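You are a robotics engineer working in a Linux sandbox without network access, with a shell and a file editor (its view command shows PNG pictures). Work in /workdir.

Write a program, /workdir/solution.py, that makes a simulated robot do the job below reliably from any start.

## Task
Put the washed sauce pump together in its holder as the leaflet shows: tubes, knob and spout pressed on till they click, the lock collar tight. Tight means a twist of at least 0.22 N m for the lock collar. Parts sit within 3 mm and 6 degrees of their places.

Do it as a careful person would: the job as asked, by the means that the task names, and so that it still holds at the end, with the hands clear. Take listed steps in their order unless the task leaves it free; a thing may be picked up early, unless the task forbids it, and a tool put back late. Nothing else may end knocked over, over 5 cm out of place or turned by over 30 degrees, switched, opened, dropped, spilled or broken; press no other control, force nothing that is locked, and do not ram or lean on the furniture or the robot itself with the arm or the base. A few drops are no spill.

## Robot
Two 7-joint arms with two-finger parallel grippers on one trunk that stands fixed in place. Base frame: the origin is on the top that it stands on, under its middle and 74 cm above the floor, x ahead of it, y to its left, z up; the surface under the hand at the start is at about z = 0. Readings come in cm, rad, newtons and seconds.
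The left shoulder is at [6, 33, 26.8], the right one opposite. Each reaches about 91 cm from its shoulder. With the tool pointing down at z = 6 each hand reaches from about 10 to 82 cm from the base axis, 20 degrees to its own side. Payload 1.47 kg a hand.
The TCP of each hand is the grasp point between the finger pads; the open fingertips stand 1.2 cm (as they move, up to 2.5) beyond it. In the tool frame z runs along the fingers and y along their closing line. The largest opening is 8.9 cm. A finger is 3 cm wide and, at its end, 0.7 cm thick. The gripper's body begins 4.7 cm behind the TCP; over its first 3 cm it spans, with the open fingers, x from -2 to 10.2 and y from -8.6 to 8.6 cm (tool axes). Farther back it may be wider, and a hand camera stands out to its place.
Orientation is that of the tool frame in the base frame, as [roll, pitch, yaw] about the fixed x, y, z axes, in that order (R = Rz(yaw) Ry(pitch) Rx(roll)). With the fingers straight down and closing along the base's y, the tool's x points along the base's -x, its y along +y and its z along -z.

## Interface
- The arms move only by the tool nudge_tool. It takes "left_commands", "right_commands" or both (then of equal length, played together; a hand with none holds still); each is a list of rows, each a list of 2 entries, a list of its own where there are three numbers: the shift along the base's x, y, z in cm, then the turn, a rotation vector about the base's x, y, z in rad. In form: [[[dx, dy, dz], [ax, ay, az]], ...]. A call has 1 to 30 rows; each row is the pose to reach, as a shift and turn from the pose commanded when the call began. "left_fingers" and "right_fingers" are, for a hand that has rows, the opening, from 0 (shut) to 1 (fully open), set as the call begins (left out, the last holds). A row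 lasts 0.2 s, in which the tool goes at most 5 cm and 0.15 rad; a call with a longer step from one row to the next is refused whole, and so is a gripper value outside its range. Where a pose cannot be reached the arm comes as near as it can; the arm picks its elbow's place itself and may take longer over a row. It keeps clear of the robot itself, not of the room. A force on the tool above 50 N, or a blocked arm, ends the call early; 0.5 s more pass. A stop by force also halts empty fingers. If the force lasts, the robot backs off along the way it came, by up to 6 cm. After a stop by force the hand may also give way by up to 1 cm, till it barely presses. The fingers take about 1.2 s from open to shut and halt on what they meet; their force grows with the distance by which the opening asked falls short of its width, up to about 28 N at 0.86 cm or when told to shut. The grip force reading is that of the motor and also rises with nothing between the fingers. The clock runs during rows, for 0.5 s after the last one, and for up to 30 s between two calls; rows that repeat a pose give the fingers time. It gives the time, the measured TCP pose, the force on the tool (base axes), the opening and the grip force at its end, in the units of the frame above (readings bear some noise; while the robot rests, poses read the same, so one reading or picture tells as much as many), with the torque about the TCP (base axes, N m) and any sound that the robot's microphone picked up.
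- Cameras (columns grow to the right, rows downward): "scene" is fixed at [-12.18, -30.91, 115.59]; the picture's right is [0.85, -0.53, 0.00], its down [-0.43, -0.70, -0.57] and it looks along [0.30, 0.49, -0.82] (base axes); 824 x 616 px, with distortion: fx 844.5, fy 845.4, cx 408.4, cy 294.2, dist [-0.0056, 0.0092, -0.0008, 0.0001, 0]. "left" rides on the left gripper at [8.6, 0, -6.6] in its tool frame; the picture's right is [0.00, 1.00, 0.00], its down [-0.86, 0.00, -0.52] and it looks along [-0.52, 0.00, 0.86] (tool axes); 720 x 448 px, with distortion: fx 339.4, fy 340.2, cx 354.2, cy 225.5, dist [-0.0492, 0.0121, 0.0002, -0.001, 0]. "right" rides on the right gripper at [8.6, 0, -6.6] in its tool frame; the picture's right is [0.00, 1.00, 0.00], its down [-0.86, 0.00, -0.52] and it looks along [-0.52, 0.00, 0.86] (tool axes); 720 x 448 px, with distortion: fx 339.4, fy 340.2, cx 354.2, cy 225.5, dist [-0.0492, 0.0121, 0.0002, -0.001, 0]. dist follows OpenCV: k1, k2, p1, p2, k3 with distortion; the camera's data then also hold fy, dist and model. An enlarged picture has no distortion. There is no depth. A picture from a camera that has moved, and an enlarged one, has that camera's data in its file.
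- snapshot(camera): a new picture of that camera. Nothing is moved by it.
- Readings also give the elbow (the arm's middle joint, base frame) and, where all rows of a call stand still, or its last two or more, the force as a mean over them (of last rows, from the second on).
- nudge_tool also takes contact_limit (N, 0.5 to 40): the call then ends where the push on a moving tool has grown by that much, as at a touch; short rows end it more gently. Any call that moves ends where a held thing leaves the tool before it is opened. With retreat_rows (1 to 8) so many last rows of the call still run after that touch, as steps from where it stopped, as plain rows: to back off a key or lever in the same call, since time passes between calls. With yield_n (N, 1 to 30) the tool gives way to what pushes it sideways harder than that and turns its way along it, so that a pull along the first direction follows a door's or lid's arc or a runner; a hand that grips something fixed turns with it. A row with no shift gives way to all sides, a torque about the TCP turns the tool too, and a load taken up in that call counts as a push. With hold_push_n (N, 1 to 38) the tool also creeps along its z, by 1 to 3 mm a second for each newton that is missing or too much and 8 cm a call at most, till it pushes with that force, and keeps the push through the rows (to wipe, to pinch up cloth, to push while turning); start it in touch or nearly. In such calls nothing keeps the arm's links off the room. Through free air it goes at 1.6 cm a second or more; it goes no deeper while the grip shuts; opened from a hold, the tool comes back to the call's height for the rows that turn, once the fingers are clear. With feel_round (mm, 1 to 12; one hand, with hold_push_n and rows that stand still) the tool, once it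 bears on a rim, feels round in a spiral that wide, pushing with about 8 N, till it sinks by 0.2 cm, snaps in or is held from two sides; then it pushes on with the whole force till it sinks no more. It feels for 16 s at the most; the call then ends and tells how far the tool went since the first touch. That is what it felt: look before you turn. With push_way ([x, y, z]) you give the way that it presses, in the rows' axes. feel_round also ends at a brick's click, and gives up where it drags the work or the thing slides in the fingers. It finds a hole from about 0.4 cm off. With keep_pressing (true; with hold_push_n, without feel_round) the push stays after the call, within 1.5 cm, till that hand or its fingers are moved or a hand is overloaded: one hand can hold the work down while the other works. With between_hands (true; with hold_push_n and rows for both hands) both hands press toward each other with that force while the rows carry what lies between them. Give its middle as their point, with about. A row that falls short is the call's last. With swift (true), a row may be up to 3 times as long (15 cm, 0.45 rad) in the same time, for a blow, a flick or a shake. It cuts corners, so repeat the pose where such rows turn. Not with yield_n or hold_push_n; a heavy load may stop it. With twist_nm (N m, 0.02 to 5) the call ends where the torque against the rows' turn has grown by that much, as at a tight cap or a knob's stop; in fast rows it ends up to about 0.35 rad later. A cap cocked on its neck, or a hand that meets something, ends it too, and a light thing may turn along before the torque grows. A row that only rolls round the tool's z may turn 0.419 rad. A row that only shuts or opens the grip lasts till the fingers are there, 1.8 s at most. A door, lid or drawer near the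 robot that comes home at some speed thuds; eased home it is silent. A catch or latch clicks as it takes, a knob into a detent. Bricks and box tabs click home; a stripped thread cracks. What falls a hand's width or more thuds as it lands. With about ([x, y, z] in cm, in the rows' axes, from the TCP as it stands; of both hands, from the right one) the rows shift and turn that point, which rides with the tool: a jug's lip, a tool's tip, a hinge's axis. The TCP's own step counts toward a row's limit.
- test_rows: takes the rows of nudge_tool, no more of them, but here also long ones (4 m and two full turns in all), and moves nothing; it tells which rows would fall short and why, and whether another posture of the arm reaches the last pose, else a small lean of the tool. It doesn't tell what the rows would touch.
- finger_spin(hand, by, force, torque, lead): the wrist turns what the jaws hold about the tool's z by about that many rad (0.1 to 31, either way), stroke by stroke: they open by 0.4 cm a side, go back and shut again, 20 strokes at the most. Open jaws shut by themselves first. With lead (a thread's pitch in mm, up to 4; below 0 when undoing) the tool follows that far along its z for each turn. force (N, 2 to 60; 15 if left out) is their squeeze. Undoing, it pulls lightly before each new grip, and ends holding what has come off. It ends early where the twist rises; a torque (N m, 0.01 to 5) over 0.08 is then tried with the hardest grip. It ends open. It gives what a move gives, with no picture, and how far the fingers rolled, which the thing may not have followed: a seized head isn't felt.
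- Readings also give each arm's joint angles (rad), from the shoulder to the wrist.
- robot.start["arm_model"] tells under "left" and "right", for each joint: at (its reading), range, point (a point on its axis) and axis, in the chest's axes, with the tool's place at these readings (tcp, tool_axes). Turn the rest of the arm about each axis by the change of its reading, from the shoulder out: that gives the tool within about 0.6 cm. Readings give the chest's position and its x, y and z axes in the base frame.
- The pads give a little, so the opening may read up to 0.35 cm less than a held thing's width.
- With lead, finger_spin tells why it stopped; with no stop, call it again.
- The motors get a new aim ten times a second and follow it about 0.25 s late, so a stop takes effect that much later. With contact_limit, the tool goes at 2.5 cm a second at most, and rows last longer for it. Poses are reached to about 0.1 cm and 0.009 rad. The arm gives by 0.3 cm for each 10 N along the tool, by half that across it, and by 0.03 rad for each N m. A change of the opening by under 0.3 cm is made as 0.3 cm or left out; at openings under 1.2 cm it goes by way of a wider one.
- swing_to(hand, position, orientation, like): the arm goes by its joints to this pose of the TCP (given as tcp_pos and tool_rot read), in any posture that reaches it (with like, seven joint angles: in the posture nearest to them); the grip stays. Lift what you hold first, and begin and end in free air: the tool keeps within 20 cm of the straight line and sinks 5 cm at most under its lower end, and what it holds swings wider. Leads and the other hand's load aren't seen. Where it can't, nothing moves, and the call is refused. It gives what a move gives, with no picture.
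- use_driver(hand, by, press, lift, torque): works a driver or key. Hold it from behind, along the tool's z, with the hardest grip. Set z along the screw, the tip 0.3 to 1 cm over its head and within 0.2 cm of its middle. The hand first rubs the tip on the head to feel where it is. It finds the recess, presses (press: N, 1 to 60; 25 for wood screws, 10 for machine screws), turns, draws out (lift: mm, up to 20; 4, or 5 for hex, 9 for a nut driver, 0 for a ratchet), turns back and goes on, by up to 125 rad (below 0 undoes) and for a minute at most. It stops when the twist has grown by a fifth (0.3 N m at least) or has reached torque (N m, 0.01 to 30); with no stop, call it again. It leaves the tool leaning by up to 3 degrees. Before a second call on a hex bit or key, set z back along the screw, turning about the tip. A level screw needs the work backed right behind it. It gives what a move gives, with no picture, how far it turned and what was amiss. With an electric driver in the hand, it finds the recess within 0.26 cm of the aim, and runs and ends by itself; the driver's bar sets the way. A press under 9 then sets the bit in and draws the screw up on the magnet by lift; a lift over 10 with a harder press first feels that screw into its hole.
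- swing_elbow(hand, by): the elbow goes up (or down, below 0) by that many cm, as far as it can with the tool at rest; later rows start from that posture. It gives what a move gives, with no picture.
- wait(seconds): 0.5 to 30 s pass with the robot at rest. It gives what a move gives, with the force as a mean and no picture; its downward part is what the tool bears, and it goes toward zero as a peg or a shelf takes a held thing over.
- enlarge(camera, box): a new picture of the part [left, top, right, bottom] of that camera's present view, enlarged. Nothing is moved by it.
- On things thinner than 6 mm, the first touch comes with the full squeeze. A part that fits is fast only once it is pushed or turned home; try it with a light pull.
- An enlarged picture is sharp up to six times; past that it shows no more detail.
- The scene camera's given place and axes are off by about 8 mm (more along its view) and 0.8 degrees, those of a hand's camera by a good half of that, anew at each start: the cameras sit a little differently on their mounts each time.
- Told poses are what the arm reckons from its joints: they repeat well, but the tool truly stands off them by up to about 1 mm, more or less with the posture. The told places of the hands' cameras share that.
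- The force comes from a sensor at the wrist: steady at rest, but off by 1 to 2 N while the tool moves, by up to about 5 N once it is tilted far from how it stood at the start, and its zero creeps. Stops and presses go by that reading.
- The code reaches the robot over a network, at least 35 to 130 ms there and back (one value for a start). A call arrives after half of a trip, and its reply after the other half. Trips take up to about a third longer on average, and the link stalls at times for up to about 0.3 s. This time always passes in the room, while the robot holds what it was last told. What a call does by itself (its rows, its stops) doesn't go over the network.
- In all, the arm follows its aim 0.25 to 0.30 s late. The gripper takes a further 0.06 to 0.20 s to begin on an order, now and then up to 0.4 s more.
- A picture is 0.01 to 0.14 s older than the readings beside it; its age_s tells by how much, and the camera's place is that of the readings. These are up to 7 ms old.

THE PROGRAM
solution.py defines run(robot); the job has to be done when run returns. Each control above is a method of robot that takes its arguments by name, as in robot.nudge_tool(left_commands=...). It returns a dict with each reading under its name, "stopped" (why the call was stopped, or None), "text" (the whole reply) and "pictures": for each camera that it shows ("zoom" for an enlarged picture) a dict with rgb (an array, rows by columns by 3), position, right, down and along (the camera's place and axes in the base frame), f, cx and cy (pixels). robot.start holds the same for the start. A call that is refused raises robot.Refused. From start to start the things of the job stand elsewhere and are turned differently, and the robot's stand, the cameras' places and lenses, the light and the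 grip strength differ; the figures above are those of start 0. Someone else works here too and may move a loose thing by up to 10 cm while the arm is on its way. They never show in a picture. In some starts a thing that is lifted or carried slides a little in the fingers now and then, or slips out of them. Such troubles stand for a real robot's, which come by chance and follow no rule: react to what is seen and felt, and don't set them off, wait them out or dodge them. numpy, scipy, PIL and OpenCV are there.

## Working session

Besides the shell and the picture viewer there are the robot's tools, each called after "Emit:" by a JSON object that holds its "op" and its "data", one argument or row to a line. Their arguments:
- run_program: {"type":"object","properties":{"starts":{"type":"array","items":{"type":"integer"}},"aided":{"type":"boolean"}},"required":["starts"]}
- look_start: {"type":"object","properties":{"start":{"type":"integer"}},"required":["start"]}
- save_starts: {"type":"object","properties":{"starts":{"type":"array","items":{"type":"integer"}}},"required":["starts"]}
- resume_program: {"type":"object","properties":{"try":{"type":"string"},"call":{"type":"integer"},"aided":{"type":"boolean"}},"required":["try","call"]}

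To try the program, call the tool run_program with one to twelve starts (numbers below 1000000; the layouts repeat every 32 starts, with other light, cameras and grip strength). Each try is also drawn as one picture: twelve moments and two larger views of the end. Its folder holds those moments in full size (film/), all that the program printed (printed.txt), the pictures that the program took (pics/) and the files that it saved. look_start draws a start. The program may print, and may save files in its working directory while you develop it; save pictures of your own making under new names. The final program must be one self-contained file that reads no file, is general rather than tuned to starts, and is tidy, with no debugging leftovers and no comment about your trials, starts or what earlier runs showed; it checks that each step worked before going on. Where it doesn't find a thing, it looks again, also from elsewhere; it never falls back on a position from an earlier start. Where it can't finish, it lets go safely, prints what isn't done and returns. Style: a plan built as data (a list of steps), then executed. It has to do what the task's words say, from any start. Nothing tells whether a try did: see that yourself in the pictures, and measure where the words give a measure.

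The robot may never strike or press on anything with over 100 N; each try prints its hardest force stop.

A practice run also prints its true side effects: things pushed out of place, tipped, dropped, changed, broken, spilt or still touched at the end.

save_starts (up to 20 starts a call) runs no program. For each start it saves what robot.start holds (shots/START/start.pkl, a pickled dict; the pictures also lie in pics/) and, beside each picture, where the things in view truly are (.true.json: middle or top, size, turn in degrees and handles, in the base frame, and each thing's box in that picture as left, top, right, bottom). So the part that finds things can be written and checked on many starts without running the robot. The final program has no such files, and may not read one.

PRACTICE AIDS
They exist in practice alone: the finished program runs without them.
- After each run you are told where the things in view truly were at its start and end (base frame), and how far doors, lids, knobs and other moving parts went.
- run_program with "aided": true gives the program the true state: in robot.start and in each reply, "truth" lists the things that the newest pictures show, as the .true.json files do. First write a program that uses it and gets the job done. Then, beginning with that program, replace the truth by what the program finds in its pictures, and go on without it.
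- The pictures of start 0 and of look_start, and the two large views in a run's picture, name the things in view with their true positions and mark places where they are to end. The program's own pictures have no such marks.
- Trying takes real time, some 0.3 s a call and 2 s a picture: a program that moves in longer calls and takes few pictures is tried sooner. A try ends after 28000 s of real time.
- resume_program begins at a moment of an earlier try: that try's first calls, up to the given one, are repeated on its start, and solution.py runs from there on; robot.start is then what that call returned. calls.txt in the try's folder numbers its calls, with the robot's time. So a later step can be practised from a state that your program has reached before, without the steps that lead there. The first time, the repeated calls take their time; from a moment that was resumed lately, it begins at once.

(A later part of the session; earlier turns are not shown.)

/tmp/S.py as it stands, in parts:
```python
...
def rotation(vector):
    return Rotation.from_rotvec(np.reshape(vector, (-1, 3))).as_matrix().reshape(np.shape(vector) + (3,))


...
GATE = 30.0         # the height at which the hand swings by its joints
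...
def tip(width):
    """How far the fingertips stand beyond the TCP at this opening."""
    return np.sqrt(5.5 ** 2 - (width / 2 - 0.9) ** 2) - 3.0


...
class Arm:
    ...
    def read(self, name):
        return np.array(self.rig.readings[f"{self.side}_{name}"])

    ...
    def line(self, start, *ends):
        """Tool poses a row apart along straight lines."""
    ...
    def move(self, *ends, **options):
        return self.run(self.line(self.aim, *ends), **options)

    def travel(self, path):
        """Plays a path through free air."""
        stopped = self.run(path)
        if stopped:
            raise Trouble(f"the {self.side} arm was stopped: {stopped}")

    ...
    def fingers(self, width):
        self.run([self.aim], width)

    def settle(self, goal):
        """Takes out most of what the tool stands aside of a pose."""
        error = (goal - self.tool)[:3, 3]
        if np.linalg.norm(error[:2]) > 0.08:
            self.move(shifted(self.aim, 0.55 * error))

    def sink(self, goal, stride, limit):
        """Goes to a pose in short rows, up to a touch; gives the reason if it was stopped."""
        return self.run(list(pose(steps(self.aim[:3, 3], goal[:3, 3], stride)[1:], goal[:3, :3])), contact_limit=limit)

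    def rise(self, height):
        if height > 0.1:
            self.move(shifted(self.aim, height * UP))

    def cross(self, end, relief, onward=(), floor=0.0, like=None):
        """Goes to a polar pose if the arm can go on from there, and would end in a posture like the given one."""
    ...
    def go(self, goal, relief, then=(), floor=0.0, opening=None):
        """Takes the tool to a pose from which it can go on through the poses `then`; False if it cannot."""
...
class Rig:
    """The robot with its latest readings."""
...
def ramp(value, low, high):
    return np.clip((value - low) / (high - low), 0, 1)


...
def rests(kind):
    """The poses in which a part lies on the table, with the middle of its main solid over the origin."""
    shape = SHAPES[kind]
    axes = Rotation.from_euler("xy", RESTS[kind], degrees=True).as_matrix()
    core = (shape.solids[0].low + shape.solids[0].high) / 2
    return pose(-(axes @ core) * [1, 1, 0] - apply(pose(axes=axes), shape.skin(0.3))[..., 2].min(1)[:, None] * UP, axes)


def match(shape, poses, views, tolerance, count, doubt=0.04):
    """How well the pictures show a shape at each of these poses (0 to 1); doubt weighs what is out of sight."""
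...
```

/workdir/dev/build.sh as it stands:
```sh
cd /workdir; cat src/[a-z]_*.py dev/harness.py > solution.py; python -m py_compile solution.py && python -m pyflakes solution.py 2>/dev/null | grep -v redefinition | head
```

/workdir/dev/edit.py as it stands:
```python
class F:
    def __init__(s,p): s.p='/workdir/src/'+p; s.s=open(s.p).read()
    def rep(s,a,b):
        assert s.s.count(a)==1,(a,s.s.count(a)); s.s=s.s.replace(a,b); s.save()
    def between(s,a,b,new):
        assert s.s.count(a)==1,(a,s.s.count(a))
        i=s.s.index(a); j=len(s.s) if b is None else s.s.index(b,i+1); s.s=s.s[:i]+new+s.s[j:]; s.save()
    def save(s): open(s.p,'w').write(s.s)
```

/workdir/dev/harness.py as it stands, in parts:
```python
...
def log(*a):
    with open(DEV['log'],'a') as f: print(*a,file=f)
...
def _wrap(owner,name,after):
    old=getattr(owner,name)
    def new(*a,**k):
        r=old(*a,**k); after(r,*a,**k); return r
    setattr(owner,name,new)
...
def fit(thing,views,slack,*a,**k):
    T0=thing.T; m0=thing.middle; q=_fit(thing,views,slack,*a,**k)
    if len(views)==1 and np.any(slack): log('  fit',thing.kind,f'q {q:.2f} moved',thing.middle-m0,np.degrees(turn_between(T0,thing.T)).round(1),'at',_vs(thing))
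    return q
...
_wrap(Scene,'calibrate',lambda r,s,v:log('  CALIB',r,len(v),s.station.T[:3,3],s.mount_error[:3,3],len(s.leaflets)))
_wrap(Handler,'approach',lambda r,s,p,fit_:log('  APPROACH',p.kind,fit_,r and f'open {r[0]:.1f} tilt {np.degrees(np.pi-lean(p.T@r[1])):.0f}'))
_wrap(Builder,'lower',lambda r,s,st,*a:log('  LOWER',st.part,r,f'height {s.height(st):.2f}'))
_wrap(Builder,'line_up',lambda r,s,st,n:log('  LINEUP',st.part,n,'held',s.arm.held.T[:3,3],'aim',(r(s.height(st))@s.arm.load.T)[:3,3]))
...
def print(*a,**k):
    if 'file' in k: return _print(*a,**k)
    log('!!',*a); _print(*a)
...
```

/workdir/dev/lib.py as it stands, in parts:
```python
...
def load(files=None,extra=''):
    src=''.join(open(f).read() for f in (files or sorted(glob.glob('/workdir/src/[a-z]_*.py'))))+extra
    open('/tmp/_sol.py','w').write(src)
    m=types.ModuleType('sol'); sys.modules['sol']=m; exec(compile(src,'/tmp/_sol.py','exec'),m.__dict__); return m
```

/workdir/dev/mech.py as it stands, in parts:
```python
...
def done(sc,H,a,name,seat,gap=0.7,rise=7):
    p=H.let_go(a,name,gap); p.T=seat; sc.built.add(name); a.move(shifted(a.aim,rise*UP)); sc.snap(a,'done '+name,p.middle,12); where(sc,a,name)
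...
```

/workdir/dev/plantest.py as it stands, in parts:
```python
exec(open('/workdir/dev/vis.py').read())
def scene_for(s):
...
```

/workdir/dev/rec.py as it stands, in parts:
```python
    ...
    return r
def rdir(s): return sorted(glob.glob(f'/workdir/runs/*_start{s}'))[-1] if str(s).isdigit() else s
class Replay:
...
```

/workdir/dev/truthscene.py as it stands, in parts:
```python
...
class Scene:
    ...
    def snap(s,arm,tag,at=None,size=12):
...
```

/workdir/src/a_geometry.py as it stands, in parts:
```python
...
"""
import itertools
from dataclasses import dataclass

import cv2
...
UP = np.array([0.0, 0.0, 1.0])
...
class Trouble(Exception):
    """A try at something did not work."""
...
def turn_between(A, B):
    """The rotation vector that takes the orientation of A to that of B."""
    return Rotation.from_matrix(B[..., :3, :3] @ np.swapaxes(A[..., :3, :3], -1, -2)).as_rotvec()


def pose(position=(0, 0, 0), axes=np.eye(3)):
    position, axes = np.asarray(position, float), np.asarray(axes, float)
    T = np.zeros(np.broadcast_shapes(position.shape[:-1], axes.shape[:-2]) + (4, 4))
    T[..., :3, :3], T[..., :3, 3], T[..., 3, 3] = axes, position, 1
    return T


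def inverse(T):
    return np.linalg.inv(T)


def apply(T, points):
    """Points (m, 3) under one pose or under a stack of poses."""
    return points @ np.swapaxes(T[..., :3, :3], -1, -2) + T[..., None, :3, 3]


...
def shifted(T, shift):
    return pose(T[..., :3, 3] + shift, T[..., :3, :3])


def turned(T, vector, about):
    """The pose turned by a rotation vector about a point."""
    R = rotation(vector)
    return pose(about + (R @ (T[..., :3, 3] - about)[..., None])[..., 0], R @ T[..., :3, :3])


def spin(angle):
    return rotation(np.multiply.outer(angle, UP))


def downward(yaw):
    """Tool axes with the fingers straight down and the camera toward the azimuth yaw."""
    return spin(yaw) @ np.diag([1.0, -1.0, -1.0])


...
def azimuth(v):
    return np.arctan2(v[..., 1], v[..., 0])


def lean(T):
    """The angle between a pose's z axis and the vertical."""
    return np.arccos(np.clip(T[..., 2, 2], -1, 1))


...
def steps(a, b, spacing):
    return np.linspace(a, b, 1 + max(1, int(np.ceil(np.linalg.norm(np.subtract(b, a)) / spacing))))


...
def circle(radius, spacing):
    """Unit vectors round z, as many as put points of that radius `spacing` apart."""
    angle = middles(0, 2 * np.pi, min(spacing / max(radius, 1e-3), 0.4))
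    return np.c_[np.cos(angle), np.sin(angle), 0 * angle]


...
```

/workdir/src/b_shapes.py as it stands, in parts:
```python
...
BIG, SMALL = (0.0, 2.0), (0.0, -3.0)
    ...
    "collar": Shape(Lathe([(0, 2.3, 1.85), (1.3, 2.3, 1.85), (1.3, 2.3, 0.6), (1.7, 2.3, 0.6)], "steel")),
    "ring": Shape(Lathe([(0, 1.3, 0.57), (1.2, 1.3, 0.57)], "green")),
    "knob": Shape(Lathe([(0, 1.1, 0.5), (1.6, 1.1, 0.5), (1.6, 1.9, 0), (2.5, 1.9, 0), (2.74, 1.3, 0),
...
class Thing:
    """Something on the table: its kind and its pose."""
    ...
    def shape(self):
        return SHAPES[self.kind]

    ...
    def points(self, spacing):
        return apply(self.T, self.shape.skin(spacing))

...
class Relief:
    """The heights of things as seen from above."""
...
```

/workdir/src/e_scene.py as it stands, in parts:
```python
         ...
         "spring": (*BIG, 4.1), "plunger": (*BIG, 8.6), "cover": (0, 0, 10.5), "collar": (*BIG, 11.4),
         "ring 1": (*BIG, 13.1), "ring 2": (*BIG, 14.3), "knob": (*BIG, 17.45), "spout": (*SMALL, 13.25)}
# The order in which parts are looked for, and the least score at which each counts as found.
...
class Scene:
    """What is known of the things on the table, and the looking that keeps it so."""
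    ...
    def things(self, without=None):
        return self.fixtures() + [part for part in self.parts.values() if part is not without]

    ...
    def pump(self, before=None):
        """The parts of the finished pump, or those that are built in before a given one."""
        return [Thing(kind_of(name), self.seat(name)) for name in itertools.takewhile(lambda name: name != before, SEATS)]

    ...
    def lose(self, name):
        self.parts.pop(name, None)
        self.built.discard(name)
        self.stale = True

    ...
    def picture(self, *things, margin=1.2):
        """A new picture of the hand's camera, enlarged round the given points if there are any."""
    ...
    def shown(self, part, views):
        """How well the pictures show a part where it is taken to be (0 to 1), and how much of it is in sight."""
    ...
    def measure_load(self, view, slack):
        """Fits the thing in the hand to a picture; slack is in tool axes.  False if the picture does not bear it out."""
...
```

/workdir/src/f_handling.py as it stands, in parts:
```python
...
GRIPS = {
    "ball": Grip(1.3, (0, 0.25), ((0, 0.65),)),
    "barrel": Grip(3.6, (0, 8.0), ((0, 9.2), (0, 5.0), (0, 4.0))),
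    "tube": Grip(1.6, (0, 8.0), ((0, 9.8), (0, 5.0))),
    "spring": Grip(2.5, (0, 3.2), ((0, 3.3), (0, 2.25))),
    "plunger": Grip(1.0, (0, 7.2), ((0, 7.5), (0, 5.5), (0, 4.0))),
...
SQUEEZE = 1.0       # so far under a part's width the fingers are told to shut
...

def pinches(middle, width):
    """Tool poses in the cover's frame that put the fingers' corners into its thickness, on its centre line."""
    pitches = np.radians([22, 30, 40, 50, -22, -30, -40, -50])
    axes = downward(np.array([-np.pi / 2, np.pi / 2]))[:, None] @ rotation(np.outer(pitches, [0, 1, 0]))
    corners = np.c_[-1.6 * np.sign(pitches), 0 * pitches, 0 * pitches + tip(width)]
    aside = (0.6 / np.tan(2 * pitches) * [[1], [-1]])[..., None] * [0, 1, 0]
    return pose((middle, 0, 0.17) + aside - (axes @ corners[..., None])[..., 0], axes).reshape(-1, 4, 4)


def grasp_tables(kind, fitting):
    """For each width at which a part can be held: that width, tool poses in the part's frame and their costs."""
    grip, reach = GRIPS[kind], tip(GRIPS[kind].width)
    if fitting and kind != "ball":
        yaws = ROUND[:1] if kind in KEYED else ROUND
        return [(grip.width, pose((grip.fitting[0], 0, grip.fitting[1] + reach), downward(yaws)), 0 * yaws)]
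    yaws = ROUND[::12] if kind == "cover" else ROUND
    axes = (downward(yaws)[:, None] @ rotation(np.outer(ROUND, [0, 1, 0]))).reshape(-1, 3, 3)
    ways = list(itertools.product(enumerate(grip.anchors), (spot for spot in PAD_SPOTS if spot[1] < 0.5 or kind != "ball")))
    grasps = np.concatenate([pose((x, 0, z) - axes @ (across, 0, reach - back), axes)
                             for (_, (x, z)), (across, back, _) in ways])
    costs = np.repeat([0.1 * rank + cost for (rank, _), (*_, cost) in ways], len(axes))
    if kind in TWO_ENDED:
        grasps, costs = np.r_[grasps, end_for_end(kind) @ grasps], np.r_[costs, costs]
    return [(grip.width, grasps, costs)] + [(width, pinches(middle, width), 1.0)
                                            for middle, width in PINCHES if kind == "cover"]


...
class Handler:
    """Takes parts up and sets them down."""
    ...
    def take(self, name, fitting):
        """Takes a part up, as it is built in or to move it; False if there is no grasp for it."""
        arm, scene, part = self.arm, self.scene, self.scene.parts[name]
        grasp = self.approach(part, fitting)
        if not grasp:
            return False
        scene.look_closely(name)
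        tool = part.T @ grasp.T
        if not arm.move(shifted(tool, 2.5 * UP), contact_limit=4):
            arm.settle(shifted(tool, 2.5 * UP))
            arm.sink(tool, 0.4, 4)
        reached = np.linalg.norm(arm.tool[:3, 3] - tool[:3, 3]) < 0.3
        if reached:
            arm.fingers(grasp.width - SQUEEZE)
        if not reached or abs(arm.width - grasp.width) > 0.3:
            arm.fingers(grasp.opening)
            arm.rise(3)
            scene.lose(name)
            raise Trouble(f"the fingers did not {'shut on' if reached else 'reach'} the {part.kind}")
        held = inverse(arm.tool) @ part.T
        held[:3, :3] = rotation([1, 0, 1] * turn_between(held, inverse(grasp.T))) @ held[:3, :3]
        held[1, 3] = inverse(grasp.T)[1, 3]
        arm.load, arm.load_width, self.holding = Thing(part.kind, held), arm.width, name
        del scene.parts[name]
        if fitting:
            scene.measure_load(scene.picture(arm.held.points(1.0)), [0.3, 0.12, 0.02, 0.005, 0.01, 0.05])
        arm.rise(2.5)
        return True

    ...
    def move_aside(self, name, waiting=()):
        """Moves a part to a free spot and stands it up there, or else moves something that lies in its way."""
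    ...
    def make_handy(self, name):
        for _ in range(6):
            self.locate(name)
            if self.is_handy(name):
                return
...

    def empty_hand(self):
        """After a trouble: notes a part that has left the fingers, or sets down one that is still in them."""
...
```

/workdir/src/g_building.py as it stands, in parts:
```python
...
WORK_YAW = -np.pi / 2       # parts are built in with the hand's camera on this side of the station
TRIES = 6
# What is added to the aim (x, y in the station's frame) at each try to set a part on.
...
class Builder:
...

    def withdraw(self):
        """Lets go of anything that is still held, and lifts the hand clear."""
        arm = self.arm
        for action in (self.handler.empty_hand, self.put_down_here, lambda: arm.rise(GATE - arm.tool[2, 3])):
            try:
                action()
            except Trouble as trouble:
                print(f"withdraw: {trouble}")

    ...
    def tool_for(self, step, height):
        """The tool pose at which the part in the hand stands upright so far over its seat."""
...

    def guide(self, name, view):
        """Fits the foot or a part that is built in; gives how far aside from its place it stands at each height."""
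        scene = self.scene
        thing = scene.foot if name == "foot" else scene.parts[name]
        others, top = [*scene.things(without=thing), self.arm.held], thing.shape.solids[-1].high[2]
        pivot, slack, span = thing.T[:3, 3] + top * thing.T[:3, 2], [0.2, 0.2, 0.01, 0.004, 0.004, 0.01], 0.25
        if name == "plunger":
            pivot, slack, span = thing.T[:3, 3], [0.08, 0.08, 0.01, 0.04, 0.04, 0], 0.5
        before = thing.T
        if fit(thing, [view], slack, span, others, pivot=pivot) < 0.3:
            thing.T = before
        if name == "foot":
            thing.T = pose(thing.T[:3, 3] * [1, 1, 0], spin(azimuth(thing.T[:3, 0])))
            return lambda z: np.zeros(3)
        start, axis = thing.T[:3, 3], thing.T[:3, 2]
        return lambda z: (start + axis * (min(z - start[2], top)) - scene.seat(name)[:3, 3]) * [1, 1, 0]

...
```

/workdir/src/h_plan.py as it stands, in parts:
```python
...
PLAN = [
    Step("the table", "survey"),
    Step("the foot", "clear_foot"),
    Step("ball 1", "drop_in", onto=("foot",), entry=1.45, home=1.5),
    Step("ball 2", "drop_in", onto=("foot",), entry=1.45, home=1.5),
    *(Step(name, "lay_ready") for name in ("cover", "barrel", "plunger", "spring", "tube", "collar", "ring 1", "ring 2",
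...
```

```bash
cd /workdir && cp -r src /tmp/src_before_rewrite && cat > /tmp/ed.py <<'EOF'
import sys; sys.path.insert(0,'/workdir/dev')
from edit import F
g=F('g_building.py')
g.between('TRIES = 6','    def withdraw(self):','''TRIES = 8
# What is added to the aim (x, y in the station's frame) at each try to set a part on.
NUDGES = ((0, 0), (0, 0), (0, 0.1), (0, -0.1), (0.1, 0), (-0.1, 0), (0, 0.2), (0, -0.2))
# How far each guide may stand aside at its lower end, and how far it may lean.
PLAY = {"foot": (0.2, 0.004), "barrel": (0.15, 0.02), "tube": (0.15, 0.02), "plunger": (0.15, 0.04)}
HARDEST = 47.0              # N: the hardest press
FLANGED = ("barrel", "tube")        # the parts that the fingertips press by a flange
STIFFNESS = 17.0            # N for each cm that the hand is told to go into what it presses on
GIVE = 0.015                # cm that the hand gives way for each N that pushes it sideways
STROKE = 0.9                # the hand turns the collar from so far on one side of WORK_YAW to the other
# N m: the twist at which the collar begins to seat, the least that is accepted, and the one aimed at.
SNUG, ENOUGH, TIGHT = 0.11, 0.26, 0.33


@dataclass(frozen=True)
class Step:
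    """A step of the job.  Heights are those of the part over its seat."""
    part: str
    action: str             # the method of Builder that does it
    onto: tuple = ()        # what guides the part on its way down, each with the height at which they meet
    home: float = 0.0       # below this height it is on, and may be let go or pressed or screwed home
    peek: tuple = (0, 0, 0)     # how far aside (in tool axes) it is held while its place is looked at
    rests_on: str = ""      # a hidden part that it must be felt to come down on

    @property
    def clear(self):
        """The height from which the part is lowered."""
        return self.onto[0][1] + 3


class Builder:
    """Carries out the steps of the plan."""

    def __init__(self, robot):
        self.rig = Rig(robot)
        self.arm, self.scene = self.rig.left, Scene(self.rig)
        self.handler = Handler(self.scene)
        self.done = set()
        self.free = np.zeros(3)     # the force reading with nothing touched
        self.trim = np.zeros(3)     # what is added to the aim while a part is lowered

    def has_done(self, step):
        return step in self.done and (step.part in self.scene.built or not step.onto)

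    def carry_out(self, step):
        """Tries a step; False if it has not worked."""
        self.done.discard(step)
        try:
            self.handler.empty_hand()
            getattr(self, step.action)(step)
            self.done.add(step)
        except Trouble as trouble:
            print(f"{step.action} {step.part}: {trouble}")
        return step in self.done

''')
g.between('    def guide(self, name, view):',None,'''    def aside(self, name, z):
        """How far from its place a guide stands at a height over the table."""
        if name == "foot":
            return np.zeros(3)
        part = self.scene.parts[name]
        along = min(z - part.T[2, 3], part.shape.solids[-1].high[2])
        return (part.T[:3, 3] + along * part.T[:3, 2] - self.scene.seat(name)[:3, 3]) * [1, 1, 0]

    def way(self, step, height):
        """The tool pose at which the part in the hand is in line with its guides, so far over its seat."""
        scene, tool = self.scene, self.tool_for(step, height)
        (first, _), (last, mouth) = step.onto[0], step.onto[-1]
        a, b = (self.aside(name, scene.seat(step.part)[2, 3] + height) for name in (first, last))
        share = ramp(height - mouth, 0.3, 1.5)
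        if first != last:
            p, q = (scene.seat(name)[:3, 3] * [1, 1, 0] for name in (first, last))
            tool = turned(tool, np.cross(q - p, b - a) / ((q - p) @ (q - p) + 0.01), share * p + (1 - share) * q)
        return shifted(tool, share * a + (1 - share) * b + self.trim)

    def measure_guide(self, name, view):
        """Fits the foot or a part that is built in to a picture."""
        scene, (shift, tilt) = self.scene, PLAY[name]
        thing = scene.foot if name == "foot" else scene.parts[name]
        seen, others = Thing(thing.kind, thing.T), [*scene.things(without=thing), self.arm.held]
        if fit(seen, [view], [shift, shift, 0.01, tilt, tilt, 0.01], shift + 8 * tilt, others, pivot=thing.T[:3, 3]) > 0.3:
            thing.T = pose(seen.T[:3, 3] * [1, 1, 0], spin(azimuth(seen.T[:3, 0]))) if name == "foot" else seen.T

    def line_up(self, step):
        """Brings the part over its place by a picture of both."""
        arm, scene = self.arm, self.scene
        over = self.tool_for(step, step.clear)
        peek = over @ pose(step.peek)
        if np.linalg.norm((arm.aim - over)[:2, 3]) < 1 and np.linalg.norm(turn_between(arm.aim, over)) < 0.2:
            arm.travel(arm.line(arm.aim, shifted(arm.aim, (peek - arm.aim)[2, 3] * UP), peek))
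        elif not arm.go(peek, Relief(scene.things()), [over, self.tool_for(step, 0)]):
            raise Trouble("the arm found no way to the pump")
        rims = [scene.seat(step.part if name == "foot" else name)[:3, 3] * [1, 1, 0] + 2 * circle(2, 1)
                + (scene.seat(step.part)[2, 3] + mouth - 1.5) * UP for name, mouth in step.onto]
        view = scene.picture(arm.held.points(1.0), *rims)
        if not (scene.measure_load(view, [0.05, 0.03, 0.4, 0.005, 0.02, 0.02])
                or scene.measure_load(view, [0.5, 0.05, 0.8, 0.01, 0.15, 0.1])):
            raise Trouble(f"the {arm.load.kind} does not sit in the fingers as it should")
        for name, _ in step.onto:
            self.measure_guide(name, view)
        start = self.way(step, step.clear - 0.2)
        arm.travel(arm.line(arm.aim, shifted(start, (arm.aim - start)[2, 3] * UP), start))
        self.free = arm.read("force")

    def push(self, limit, depth, stride):
        """Presses straight down bit by bit, giving way to sideways forces, up to a force or a depth or a snap."""
        arm, hold = self.arm, self.arm.tool[:3, 3]
        for _ in range(int((limit / STIFFNESS + depth) / stride) + 4):
            force = arm.read("force") - self.free
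            if force[2] > limit or arm.tool[2, 3] < hold[2] - depth or "snap" in self.rig.heard[-1]:
                break
            hold += GIVE * force * [1, 1, 0]
            aside = (0.6 * (hold - arm.tool[:3, 3]) + GIVE * force) * [1, 1, 0]
            if arm.run([shifted(arm.aim, aside - stride * UP)] * 3):
                break

    def relax(self):
        """Takes the push off without moving what is held."""
        self.arm.move(shifted(self.arm.aim, (self.arm.tool - self.arm.aim)[:3, 3] + 0.03 * UP))

    def lower(self, step, end):
        """Lowers the part along its way to the height end or to where it rests; False if it stands on a rim."""
        arm = self.arm
        stops = [mouth + over for _, mouth in step.onto for over in (1.9, 1.1, 0.45)] + [end]
        for _ in range(len(stops) + 8):
            stop = next((stop for stop in stops if stop < self.height(step) - 0.25), end)
            if not arm.run([self.way(step, height) for height in steps(self.height(step), stop, 0.25)[1:]], contact_limit=3):
                if stop == end:
                    return True
                self.trim += ((arm.aim - arm.tool)[:3, 3] - self.trim + self.nudge) * [0.6, 0.6, 0]
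                continue
            touch = arm.tool[:3, 3]
            if self.height(step) > step.home:
                self.push(10, 0.25, 0.12)
            if self.height(step) <= step.home:
                return True
            if arm.tool[2, 3] > touch[2] - 0.15:
                break
            self.trim += (arm.tool[:3, 3] - touch) * [1, 1, 0]
        return False

    def set_on(self, step, end=-0.8):
        """Takes the part and brings it down onto its place, unless it is there already."""
        arm, scene = self.arm, self.scene
        if step.part in scene.built:
            return None
        self.handler.make_handy(step.part)
        if not self.handler.take(step.part, True):
            self.handler.move_aside(step.part)
            raise Trouble("the arm found no way to the part")
        try:
            for nudge in NUDGES:
                self.trim = scene.foot.T[:3, :2] @ nudge
                self.line_up(step)
                if self.lower(step, end):
                    return None
            raise Trouble("it would not go on")
        except Trouble:
            if np.linalg.norm((arm.held.T - scene.seat(step.part))[:2, 3]) > 1:
                raise
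            if not arm.load_gone:
                self.lift_off(step)
                raise
        self.leave(step)
        return self.check(step, step.home)

    def lift_off(self, step):
        self.arm.rise(step.clear - step.peek[2] - self.height(step))

    def let_go(self, step, gap):
        """Opens the fingers, and notes the part as standing on its place."""
        if self.arm.load:
            place, seat = self.arm.held.T[:2, 3], self.scene.seat(step.part)
            if step.action != "drop_in":
                seat[:2, 3] = place
            self.handler.let_go(gap)
            self.scene.parts[step.part].T = seat
            self.scene.built.add(step.part)

    def leave(self, step):
        """Lets go of the part on its place, and lifts the hand over the pump."""
        self.let_go(step, 0.6)
        top = max(self.scene.parts[name].points(0.5)[:, 2].max() for name in self.scene.built)
        self.arm.rise(max(top, 6) + 4 - self.arm.aim[2, 3])

    def check(self, step, high=0.0):
        """Makes sure by pictures that a part sits on its place, or no more than `high` over it."""
        arm, scene, part = self.arm, self.scene, self.scene.parts[step.part]
        place = part.T
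        for turn in (STROKE, -2 * STROKE, 0):
            view = scene.picture(part.points(1.0))
            for height in np.arange(0, high + 0.1, 0.4):
                part.T = shifted(place, height * UP)
                fit(part, [view], [0.15, 0.15, 0.02, 0.01, 0.01, 0.03], 0.2, scene.things(without=part))
                score, sight = scene.shown(part, [view])
                if score > 0.4 or sight < 0.18:
                    part.T = shifted(part.T, -height * UP) if score > 0.4 else place
                    return
            arm.travel(arm.line(arm.aim, turned(shifted(arm.aim, 1.5 * UP), turn * UP, arm.aim[:3, 3])))
        scene.lose(step.part)
        raise Trouble("it is not seen on its place")

    # -- the ways to build a part in

    def drop_in(self, step):
        """Holds the part into its place as far as the fingers allow, and lets it go."""
        self.set_on(step, end=step.home - 0.1)
        self.leave(step)
        self.check(step)

    def slide_on(self, step):
        """Slides the part down its guides till it rests."""
        self.set_on(step)
        if self.arm.load and self.height(step) < -0.55 and step.rests_on:
            self.lift_off(step)
            self.scene.lose(step.rests_on)
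            raise Trouble(f"the {step.rests_on} was not felt under it")
        if self.arm.load and self.height(step) > 0.15:
            self.push(8, self.height(step), 0.15)
            self.relax()
        self.leave(step)
        self.check(step)

    def press_on(self, step):
        """Presses a part home till it clicks: in the grip as hard as that holds, and else from on top."""
        self.rig.heard[:] = [""]
        self.set_on(step)
        if self.arm.load:
            self.push(HARDEST if step.part in FLANGED else 12, 2.0, 0.2)
            self.relax()
        self.leave(step)
        if not self.clicked():
            self.press_from_above(step)
        self.check(step, 0 if self.clicked() else step.home)
        if not self.clicked():
            raise Trouble("it did not click")

    def clicked(self):
        return any("snap" in sound for sound in self.rig.heard)

    def press_from_above(self, step):
        """Presses on a part's top with the fingertips."""
        arm, part, opening = self.arm, self.scene.parts[step.part], 2.6 * (step.part == "barrel")
        top = pose(apply(part.T, part.shape.solids[0].high[2] * UP[None])[0] + tip(opening) * UP,
                   self.scene.foot.T[:3, :3] @ downward(WORK_YAW))
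        over = shifted(top, (step.home + 0.6) * UP)
        arm.fingers(opening)
        arm.travel(arm.line(arm.aim, shifted(top, (arm.aim - top)[2, 3] * UP), over))
        arm.settle(over)
        self.free = arm.read("force")
        arm.sink(shifted(arm.aim, -(step.home + 1.1) * UP), 0.2, 3)
        self.push(HARDEST, 2.0, 0.2)
        self.relax()
        self.leave(step)
        arm.fingers(5)

    def screw_on(self, step):
        """Sets the collar on the thread and turns it, stroke by stroke, until it is tight."""
        arm, scene, width = self.arm, self.scene, GRIPS["collar"].width
        self.set_on(step)
        if arm.load:
            axis = apply(arm.tool, arm.load.T[None, :3, 3] * [1, 0, 1])[0] * [1, 1, 0]
            self.push(2.0, 0.3, 0.1)
            self.turn(axis, STROKE, 0.05)
            self.let_go(step, 0.4)
        else:
            axis = scene.parts[step.part].T[:3, 3] * [1, 1, 0]
            arm.fingers(width + 0.8)
        grip = pose(axis + (scene.seat(step.part)[2, 3] + 2.9) * UP, scene.foot.T[:3, :3] @ downward(WORK_YAW + STROKE))
        arm.travel(arm.line(arm.aim, shifted(grip, (arm.aim - grip)[2, 3] * UP)))
        twists = [0.0]
        while not (tight := twists[-1] > TIGHT or sum(twist > ENOUGH for twist in twists) > 2) and len(twists) < 25:
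            arm.travel(arm.line(arm.aim, grip))
            zero = arm.read("wrist_torque")[2]
            arm.fingers(width - SQUEEZE)
            snug = twists[-1] > SNUG or self.turn(axis, 2 * STROKE, 0.12) or arm.read("wrist_torque")[2] - zero > SNUG
            twists.append(self.tighten(axis, zero) if snug else 0.0)
            arm.fingers(width + 0.8)
        self.leave(step)
        self.check(step, 0 if tight else step.home)
        if not tight:
            raise Trouble("it did not get tight")

    def turn(self, axis, angle, drop):
        """Turns the hand clockwise about an upright axis; gives the reason if it was stopped."""
        arm = self.arm
        return arm.run([shifted(turned(arm.aim, -part * angle * UP, axis), -part * drop * UP)
                        for part in steps(0, 1, 0.061 / angle)[1:]], twist_nm=SNUG + 0.02)

    def tighten(self, axis, zero):
        """Turns on in small steps while that takes some twist, until it is tight; gives the twist that is held."""
        arm, twists = self.arm, []
        while len(twists) < 6 or (len(twists) < 30 and max(twists[-3:]) > SNUG):
            arm.run([turned(arm.aim, -0.008 * UP, axis)] * 3)
            twists.append(arm.read("wrist_torque")[2] - zero)
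            if twists[-1] > TIGHT:
                return twists[-1]
        return np.median(twists[-5:])
''')
# the nudge is kept apart from the lag
g.rep('''        stops = [mouth + over''','''        nudge, stops = self.trim.copy(), [mouth + over''')
g.rep('''self.trim += ((arm.aim - arm.tool)[:3, 3] - self.trim + self.nudge) * [0.6, 0.6, 0]''','''self.trim += ((arm.aim - arm.tool)[:3, 3] + nudge - self.trim) * [0.6, 0.6, 0]''')
g.rep('''            self.trim += (arm.tool[:3, 3] - touch) * [1, 1, 0]
''','''            given = (arm.tool[:3, 3] - touch) * [1, 1, 0]
            nudge, self.trim = nudge + given, self.trim + given
''')
h=F('h_plan.py')
h.between('    Step("ball 1"',None,'''    Step("ball 1", "drop_in", onto=(("foot", 1.45),), home=1.5),
    Step("ball 2", "drop_in", onto=(("foot", 1.45),), home=1.5),
    *(Step(name, "lay_ready") for name in ("cover", "barrel", "plunger", "spring", "tube", "collar", "ring 1", "ring 2",
                                           "knob", "spout")),
    Step("barrel", "press_on", onto=(("foot", 1.5),), home=1.2, peek=(-1.5, 0, 0)),
    Step("tube", "press_on", onto=(("foot", 1.5),), home=1.2, peek=(0, 3, 0)),
    Step("spring", "drop_in", onto=(("barrel", 8.4),), home=5.5),
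    Step("plunger", "slide_on", onto=(("barrel", 3.9),), home=2.0, rests_on="spring"),
    Step("cover", "slide_on", onto=(("tube", 4.1), ("barrel", 2.0)), home=1.0, peek=(-5, 0, -3)),
    Step("collar", "screw_on", onto=(("plunger", 5.9), ("barrel", 1.1)), home=0.8, peek=(-1, 0, -1)),
    Step("ring 1", "slide_on", onto=(("plunger", 5.6),), home=2.0),
    Step("ring 2", "slide_on", onto=(("plunger", 4.4),), home=2.0),
    Step("knob", "press_on", onto=(("plunger", 1.15),), home=0.7),
    Step("spout", "press_on", onto=(("tube", 1.35),), home=0.8, peek=(0, 3.5, 0)),
]


def run(robot):
    builder, troubles = Builder(robot), Counter()
    while (left := [step for step in PLAN if not builder.has_done(step)]) and troubles[left[0]] < TRIES:
        troubles[left[0]] += not builder.carry_out(left[0])
    builder.withdraw()
    print("not done: " + ", ".join(step.part for step in left if step.onto) if left else "the pump is put together")
''')
a=F('a_geometry.py')
a.rep('import itertools\n','import itertools\nfrom collections import Counter\n')
e=F('e_scene.py')
e.rep('"ring 1": (*BIG, 13.1), "ring 2": (*BIG, 14.3)','"ring 1": (*BIG, 13.0), "ring 2": (*BIG, 14.2)')
b=F('b_shapes.py')
b.rep('(0, 1.3, 0.57), (1.2, 1.3, 0.57)','(0, 1.3, 0.64), (1.2, 1.3, 0.64)')
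f=F('f_handling.py')
f.rep('''        held[1, 3] = inverse(grasp.T)[1, 3]
''','''        held[1, 3] = inverse(grasp.T)[1, 3]
        if part.kind == "ball":
            held = pose(Thing("ball", held).middle, downward(0.0)) @ pose(-part.shape.middle)
''')
EOF
python /tmp/ed.py && python - <<'EOF'
import re
p='/workdir/dev/harness.py'; s=open(p).read()
s=s.replace("r and f'open {r[0]:.1f} tilt {np.degrees(np.pi-lean(p.T@r[1])):.0f}'","r and f'w {r.width:.1f} open {r.opening:.1f} tilt {np.degrees(np.pi-lean(p.T@r.T)):.0f}'")
s=re.sub(r"_wrap\(Builder,'line_up'.*\n","_wrap(Builder,'line_up',lambda r,s,st:log('  LINEUP',st.part,s.trim,'held',s.arm.held.T[:3,3],'targets',*[(s.way(st,m+.3)@s.arm.load.T)[:2,3] for _,m in st.onto],'load y',round(s.arm.load.T[1,3],2)))\n",s)
s=s.replace("f'height {s.height(st):.2f}'))","f'height {s.height(st):.2f}','held',s.arm.held.T[:2,3],'trim',s.trim))")
open(p,'w').write(s)
EOF
bash dev/build.sh; cat dev/plantest.py
```

```text
exec(open('/workdir/dev/vis.py').read())
def scene_for(s):
    d=rundir(s); R=FakeRobot(d); B=Builder(R); sc=B.scene
    f=pickle.load(open(f'/workdir/dev/found/{s}.pkl','rb'))
    if 'readings' not in f:
        f['readings']={k:v for k,v in pics(d)[-1]['readings'].items() if k!='pictures'}; pickle.dump(f,open(f'/workdir/dev/found/{s}.pkl','wb'))
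    B.rig.readings.update(f['readings']); B.arm.aim=B.arm.tool
    sc.station,sc.foot=Thing('station',f['station']),Thing('foot',f['station']); sc.leaflets=[Thing('leaflet',f['leaflet'])]
    sc.parts={n:Thing(*p) for n,p in f['parts'].items()}
    return B
def simulate(B,label,verbose=True):
    sc,H=B.scene,B.handler; out=[]; t0=time.time(); st={}
    def take(name,fitting):
        part=sc.parts[name]
        for c,g in itertools.islice(H.grasps(part,False,sc.things(without=part)),40):
            pl=next(H.good_places(part,g),None)
            if pl is not None:
                out.append(f"{name} {np.degrees(lean(part.T)):.0f}>{np.degrees(lean(pl)):.0f} c{c:.1f} g{(g.opening-g.width)/2:.1f} t{np.degrees(np.pi-lean(part.T@g.T)):.0f}/{np.degrees(np.pi-lean(pl@g.T)):.0f}"+(f' w{g.width}' if g.width!=GRIPS[part.kind].width else ''))
                part.T=pl; return True
        out.append(f'({name} none)'); return False
    H.take=take; H.set_down=lambda:None; H.locate=lambda n:None
    for step in PLAN[1:]:
        try:
            if step.action=='clear_foot': B.clear_foot(step); continue
            H.make_handy(step.part)
            if step.onto: sc.parts[step.part].T=sc.seat(step.part); sc.built.add(step.part)
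            elif step.part==PLAN[[p.action for p in PLAN].index('press_on')-1].part: out.append('#')
        except (Trouble,KeyError) as e: out.append(f'**{e}**'); break
    bad='**' in ''.join(out)
    print(label,f'{time.time()-t0:.0f}s',' | '.join(out) if verbose or bad else len(out)-1,flush=True); return bad
if __name__=='__main__':
    for s in sys.argv[1:]: simulate(scene_for(int(s)),s)
```

```bash
cd /workdir && cat > /tmp/ed.py <<'EOF'
import sys; sys.path.insert(0,'/workdir/dev')
from edit import F
g=F('g_building.py')
g.rep('''or "snap" in self.rig.heard[-1]:''','''or self.clicked():''')
g.rep('''        self.rig.heard[:] = [""]
''','')
g.rep('''            raise Trouble("the arm found no way to the part")
''','''            raise Trouble("the arm found no way to the part")
        self.rig.heard.clear()
''')
g.rep('''    def clicked(self):
        return any("snap" in sound for sound in self.rig.heard)

''','')
g.rep('''    def push(self, limit''','''    def clicked(self):
        """Whether a snap was heard since the part was taken."""
        return any("snap" in sound for sound in self.rig.heard)

    def push(self, limit''')
g.rep('''((arm.aim - arm.tool)[:3, 3] + nudge - self.trim)''','''((arm.aim @ arm.load.T - arm.held.T)[:3, 3] + nudge - self.trim)''')
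g.rep('''        for action in (self.handler.empty_hand, self.put_down_here, lambda: arm.rise(GATE - arm.tool[2, 3])):''','''        for action in (self.handler.empty_hand, self.put_down_here, lambda: arm.fingers(arm.width + 0.8),
                       lambda: arm.rise(GATE - arm.tool[2, 3])):''')
f=F('f_handling.py')
f.between('def pinches(','def grasp_tables','''def pinches(middle, width):
    """Tool poses in the cover's frame that put the fingers' corners into its thickness, on its centre line."""
    pitches = np.radians([22, 30, 40, 50, -22, -30, -40, -50])
    axes = downward(np.array([-np.pi / 2, np.pi / 2]))[:, None] @ rotation(np.outer(pitches, [0, 1, 0]))
    corners = np.c_[-1.6 * np.sign(pitches), 0 * pitches, 0 * pitches + tip(width)]
    aside = (0.6 / np.tan(2 * pitches) * [[1], [-1]])[..., None] * [0, 1, 0]
    return pose((middle, 0, 0.17) + aside - (axes @ corners[..., None])[..., 0], axes).reshape(-1, 4, 4)


''')
EOF
python /tmp/ed.py && bash dev/build.sh; cat > dev/sum.py <<'EOF'
"""summary of runs: python dev/sum.py START..."""
import sys,re,glob
for s in sys.argv[1:]:
    d=sorted(glob.glob(f'/workdir/runs/*_start{s}'))[-1]; L=open(d+'/log.txt').read().splitlines()
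    print('#####',s,d.split('/')[-1]); step=''; out=[]
    for l in L:
        if l.startswith('=='): step=l.split(' call')[0][3:]; n=l.split('call ')[1].split()[0]
        m=re.match(r'(\d+) ',l)
        if m: n=m.group(1)
        if l.startswith(('!!','CRASH','END')) or 'REFUSED' in l: out.append(f'[{n}] {l[:150]}')
        elif l.startswith('  LOWER') and 'False' in l: out.append(f'[{n}] {l.strip()}')
        elif 'passed its limit' in l or 'blocked' in l: out.append(f'[{n}] {step}: '+re.sub(r'.* w [\d.]+ ','',l)[:90])
        elif "'heard'" in l and 'snap' not in l: out.append(f'[{n}] {step}: '+l[l.index('{'):][:90])
        elif "'heard'" in l: out.append(f"[{n}] {step} snap F "+' '.join(l.split(' F ')[1].split()[:3]))
    print('\n'.join(out)); print('moves:',sum('APPROACH' in l and 'False' in l for l in L),'searches:',sum('SEARCH' in l for l in L),'last',L[-2][:20])
EOF
```

```text
(no output)
```

Emit:
{"op": "run_program", "data": {
  "starts": [164,165,166],
  "aided": true
}}

```text
start 164: the program ran to its end; ended at 1606 s after 1201 calls; force stops 0; side effects: none; picture: runs/019_start164/film.png
truly, at the start (base frame, cm): valve ball middle [32.8, 57.0, 1.5], turned 153.0 degrees; return spring middle [16.8, 56.0, 2.3], turned -2.0 degrees; plunger middle [37.0, 56.0, 5.8], turned 14.0 degrees; pump cover middle [42.0, 33.3, 1.5], turned 132.0 degrees; portion ring middle [43.8, 45.7, 0.6], turned 12.0 degrees; portion ring middle [20.6, 37.3, 0.6], turned 112.0 degrees; pump barrel middle [22.1, 67.7, 2.1], turned 21.0 degrees; outlet tube middle [44.5, 52.5, 6.8], turned -90.0 degrees; lock collar middle [43.4, 13.6, 0.9], turned 63.0 degrees; red knob middle [14.6, 40.4, 1.5], turned 77.0 degrees; swivel spout middle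 [9.9, 22.6, 1.6], turned 49.0 degrees; grey wash jet middle [45.0, -6.5, 1.8], turned -90.0 degrees; brass rinse nozzle middle [40.0, -6.5, 1.8], turned -90.0 degrees; brass rinse nozzle middle [45.0, -11.5, 1.8], turned -90.0 degrees; grey wash jet middle [35.0, -6.5, 1.8], turned -90.0 degrees; grey wash jet middle [40.0, -11.5, 1.8], turned -90.0 degrees
truly, at the end (base frame, cm): plunger middle [30.0, 38.5, 13.6], turned -166.0 degrees; pump cover middle [29.9, 36.4, 10.9], turned -91.0 degrees; portion ring middle [30.0, 38.4, 13.6], turned -165.0 degrees; portion ring middle [30.0, 38.4, 14.8], turned -12.0 degrees; pump barrel middle [30.0, 38.4, 7.6], turned 105.0 degrees; outlet tube middle [30.0, 33.4, 8.6], turned 0.0 degrees; lock collar middle [30.0, 38.4, 12.2], turned -125.0 degrees; red knob middle [30.0, 38.5, 18.9], turned 158.0 degrees; swivel spout middle [30.0, 30.6, 14.8], turned -90.0 degrees; valve foot middle [30.0, 36.4, 2.3], turned -90.0 degrees; sauce pump leaflet middle [60.1, 36.3, 13.3], turned -90.0 degrees
drop_in spring: it would not go on
drop_in spring: the spring is not where it was
the pump is put together

start 165: the program ran to its end; ended at 618 s after 338 calls; force stops 0; side effects: none; picture: runs/019_start165/film.png
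truly, at the start (base frame, cm): valve ball middle [57.5, 28.6, 0.7], turned 130.0 degrees; valve ball middle [11.5, -4.2, 0.7], turned -114.0 degrees; return spring middle [36.7, 10.1, 1.2], turned -177.0 degrees; plunger middle [32.2, 19.1, 5.8], turned -123.0 degrees; pump cover middle [46.4, 6.3, 1.6], turned -104.0 degrees; portion ring middle [13.3, -27.3, 0.6], turned -15.0 degrees; portion ring middle [45.8, -11.6, 0.6], turned 9.0 degrees; pump barrel middle [16.1, 22.9, 2.1], turned -153.0 degrees; outlet tube middle [44.5, 17.5, 6.8], turned -90.0 degrees; lock collar middle [14.0, -9.9, 0.9], turned -128.0 degrees; red knob middle [25.6, -13.5, 1.5], turned -171.0 degrees; swivel spout middle [36.4, -18.8, 1.6], turned -124.0 degrees; valve foot middle [30.0, 1.5, 2.3], turned -90.0 degrees; sauce pump leaflet middle [61.4, 1.5, 13.3], turned -90.0 degrees
truly, at the end (base frame, cm): valve ball middle [30.0, 3.4, 3.3], turned -84.0 degrees; valve ball middle [29.9, -1.6, 3.3], turned 41.0 degrees; return spring middle [36.7, 10.1, 1.2], turned -177.0 degrees; plunger middle [32.2, 19.1, 5.8], turned -123.0 degrees; pump cover middle [43.1, 36.4, 0.4], turned 174.0 degrees; portion ring middle [13.3, -27.3, 0.6], turned -15.0 degrees; portion ring middle [45.8, -11.6, 0.6], turned 9.0 degrees; pump barrel middle [16.1, 22.9, 2.1], turned -153.0 degrees; outlet tube middle [44.5, 17.5, 6.8], turned -90.0 degrees; lock collar middle [14.0, -9.9, 0.9], turned -128.0 degrees; red knob middle [25.6, -13.5, 1.5], turned -171.0 degrees; swivel spout middle [36.4, -18.8, 1.6], turned -124.0 degrees; wide wash arm middle [23.5, -70.5, 1.2], turned -90.0 degrees; brass rinse nozzle middle [25.0, -46.5, 1.8], turned -90.0 degrees; sauce pump leaflet middle [61.4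, 1.5, 13.3], turned -90.0 degrees; grey wash jet middle [30.0, -46.5, 1.8], turned -90.0 degrees
lay_ready cover: the cover could not be laid ready
lay_ready barrel: no grasp was found for the ring
lay_ready barrel: no grasp was found for the ring
lay_ready barrel: no grasp was found for the ring
lay_ready barrel: no grasp was found for the ring
lay_ready barrel: no grasp was found for the ring
lay_ready barrel: no grasp was found for the ring
lay_ready barrel: no grasp was found for the ring
lay_ready barrel: no grasp was found for the ring
not done: barrel, tube, spring, plunger, cover, collar, ring 1, ring 2, knob, spout

start 166: the program ran to its end; ended at 644 s after 513 calls; force stops 0; side effects: none; picture: runs/019_start166/film.png
truly, at the start (base frame, cm): valve ball middle [46.2, 40.3, 0.7], turned 52.0 degrees; valve ball middle [17.7, 41.8, 0.7], turned 119.0 degrees; return spring middle [16.0, 61.0, 2.3], turned 33.0 degrees; plunger middle [17.1, 34.8, 5.0], turned 72.0 degrees; pump cover middle [42.1, 22.4, 1.1], turned -148.0 degrees; portion ring middle [26.0, 9.2, 0.6], turned -93.0 degrees; portion ring middle [36.1, 33.9, 0.6], turned 104.0 degrees; pump barrel middle [33.2, 53.7, 2.9], turned -89.0 degrees; outlet tube middle [44.5, 47.5, 6.8], turned -90.0 degrees; lock collar middle [30.8, 16.8, 0.9], turned 64.0 degrees; red knob middle [22.0, 15.6, 1.5], turned 36.0 degrees; swivel spout middle [40.4, 11.0, 1.6], turned 123.0 degrees; brass rinse nozzle middle [40.0, -11.5, 1.8], turned -90.0 degrees; grey wash jet middle [35.0, -11.5, 1.8], turned -90.0 degrees; grey wash jet middle [45.0, -11.5, 1.8], turned -90.0 degrees; brass rinse nozzle middle [30.0, -11.5, 1.8], turned -90.0 degrees
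truly, at the end (base frame, cm): valve ball middle [29.9, 33.4, 3.3], turned -110.0 degrees; valve ball middle [30.0, 28.4, 3.3], turned 2.0 degrees; return spring middle [16.0, 61.0, 2.3], turned 33.0 degrees; plunger middle [27.7, 31.1, 3.2], turned 65.0 degrees; pump cover middle [25.4, 0.3, 0.4], turned -178.0 degrees; portion ring middle [26.0, 9.2, 0.6], turned -93.0 degrees; portion ring middle [36.1, 33.9, 0.6], turned 104.0 degrees; pump barrel middle [24.4, 66.4, 5.0], turned 141.0 degrees; outlet tube middle [44.5, 47.5, 6.8], turned -90.0 degrees; lock collar middle [30.8, 16.8, 0.9], turned 64.0 degrees; red knob middle [22.0, 15.6, 1.5], turned 36.0 degrees; swivel spout middle [40.4, 11.0, 1.6], turned 123.0 degrees; valve foot middle [30.0, 31.5, 2.3], turned -90.0 degrees; sauce pump leaflet middle [61.5, 33.1, 13.3], turned -91.0 degrees
lay_ready barrel: the fingers did not shut on the barrel
lay_ready barrel: the fingers did not shut on the barrel
lay_ready barrel: the fingers did not shut on the barrel
lay_ready barrel: the fingers did not shut on the barrel
lay_ready plunger: the plunger left the fingers
lay_ready plunger: no grasp was found for the plunger
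lay_ready plunger: no grasp was found for the plunger
lay_ready plunger: no grasp was found for the plunger
lay_ready plunger: no grasp was found for the plunger
lay_ready plunger: no grasp was found for the plunger
lay_ready plunger: no grasp was found for the plunger
lay_ready plunger: no grasp was found for the plunger
not done: barrel, tube, spring, plunger, cover, collar, ring 1, ring 2, knob, spout
```

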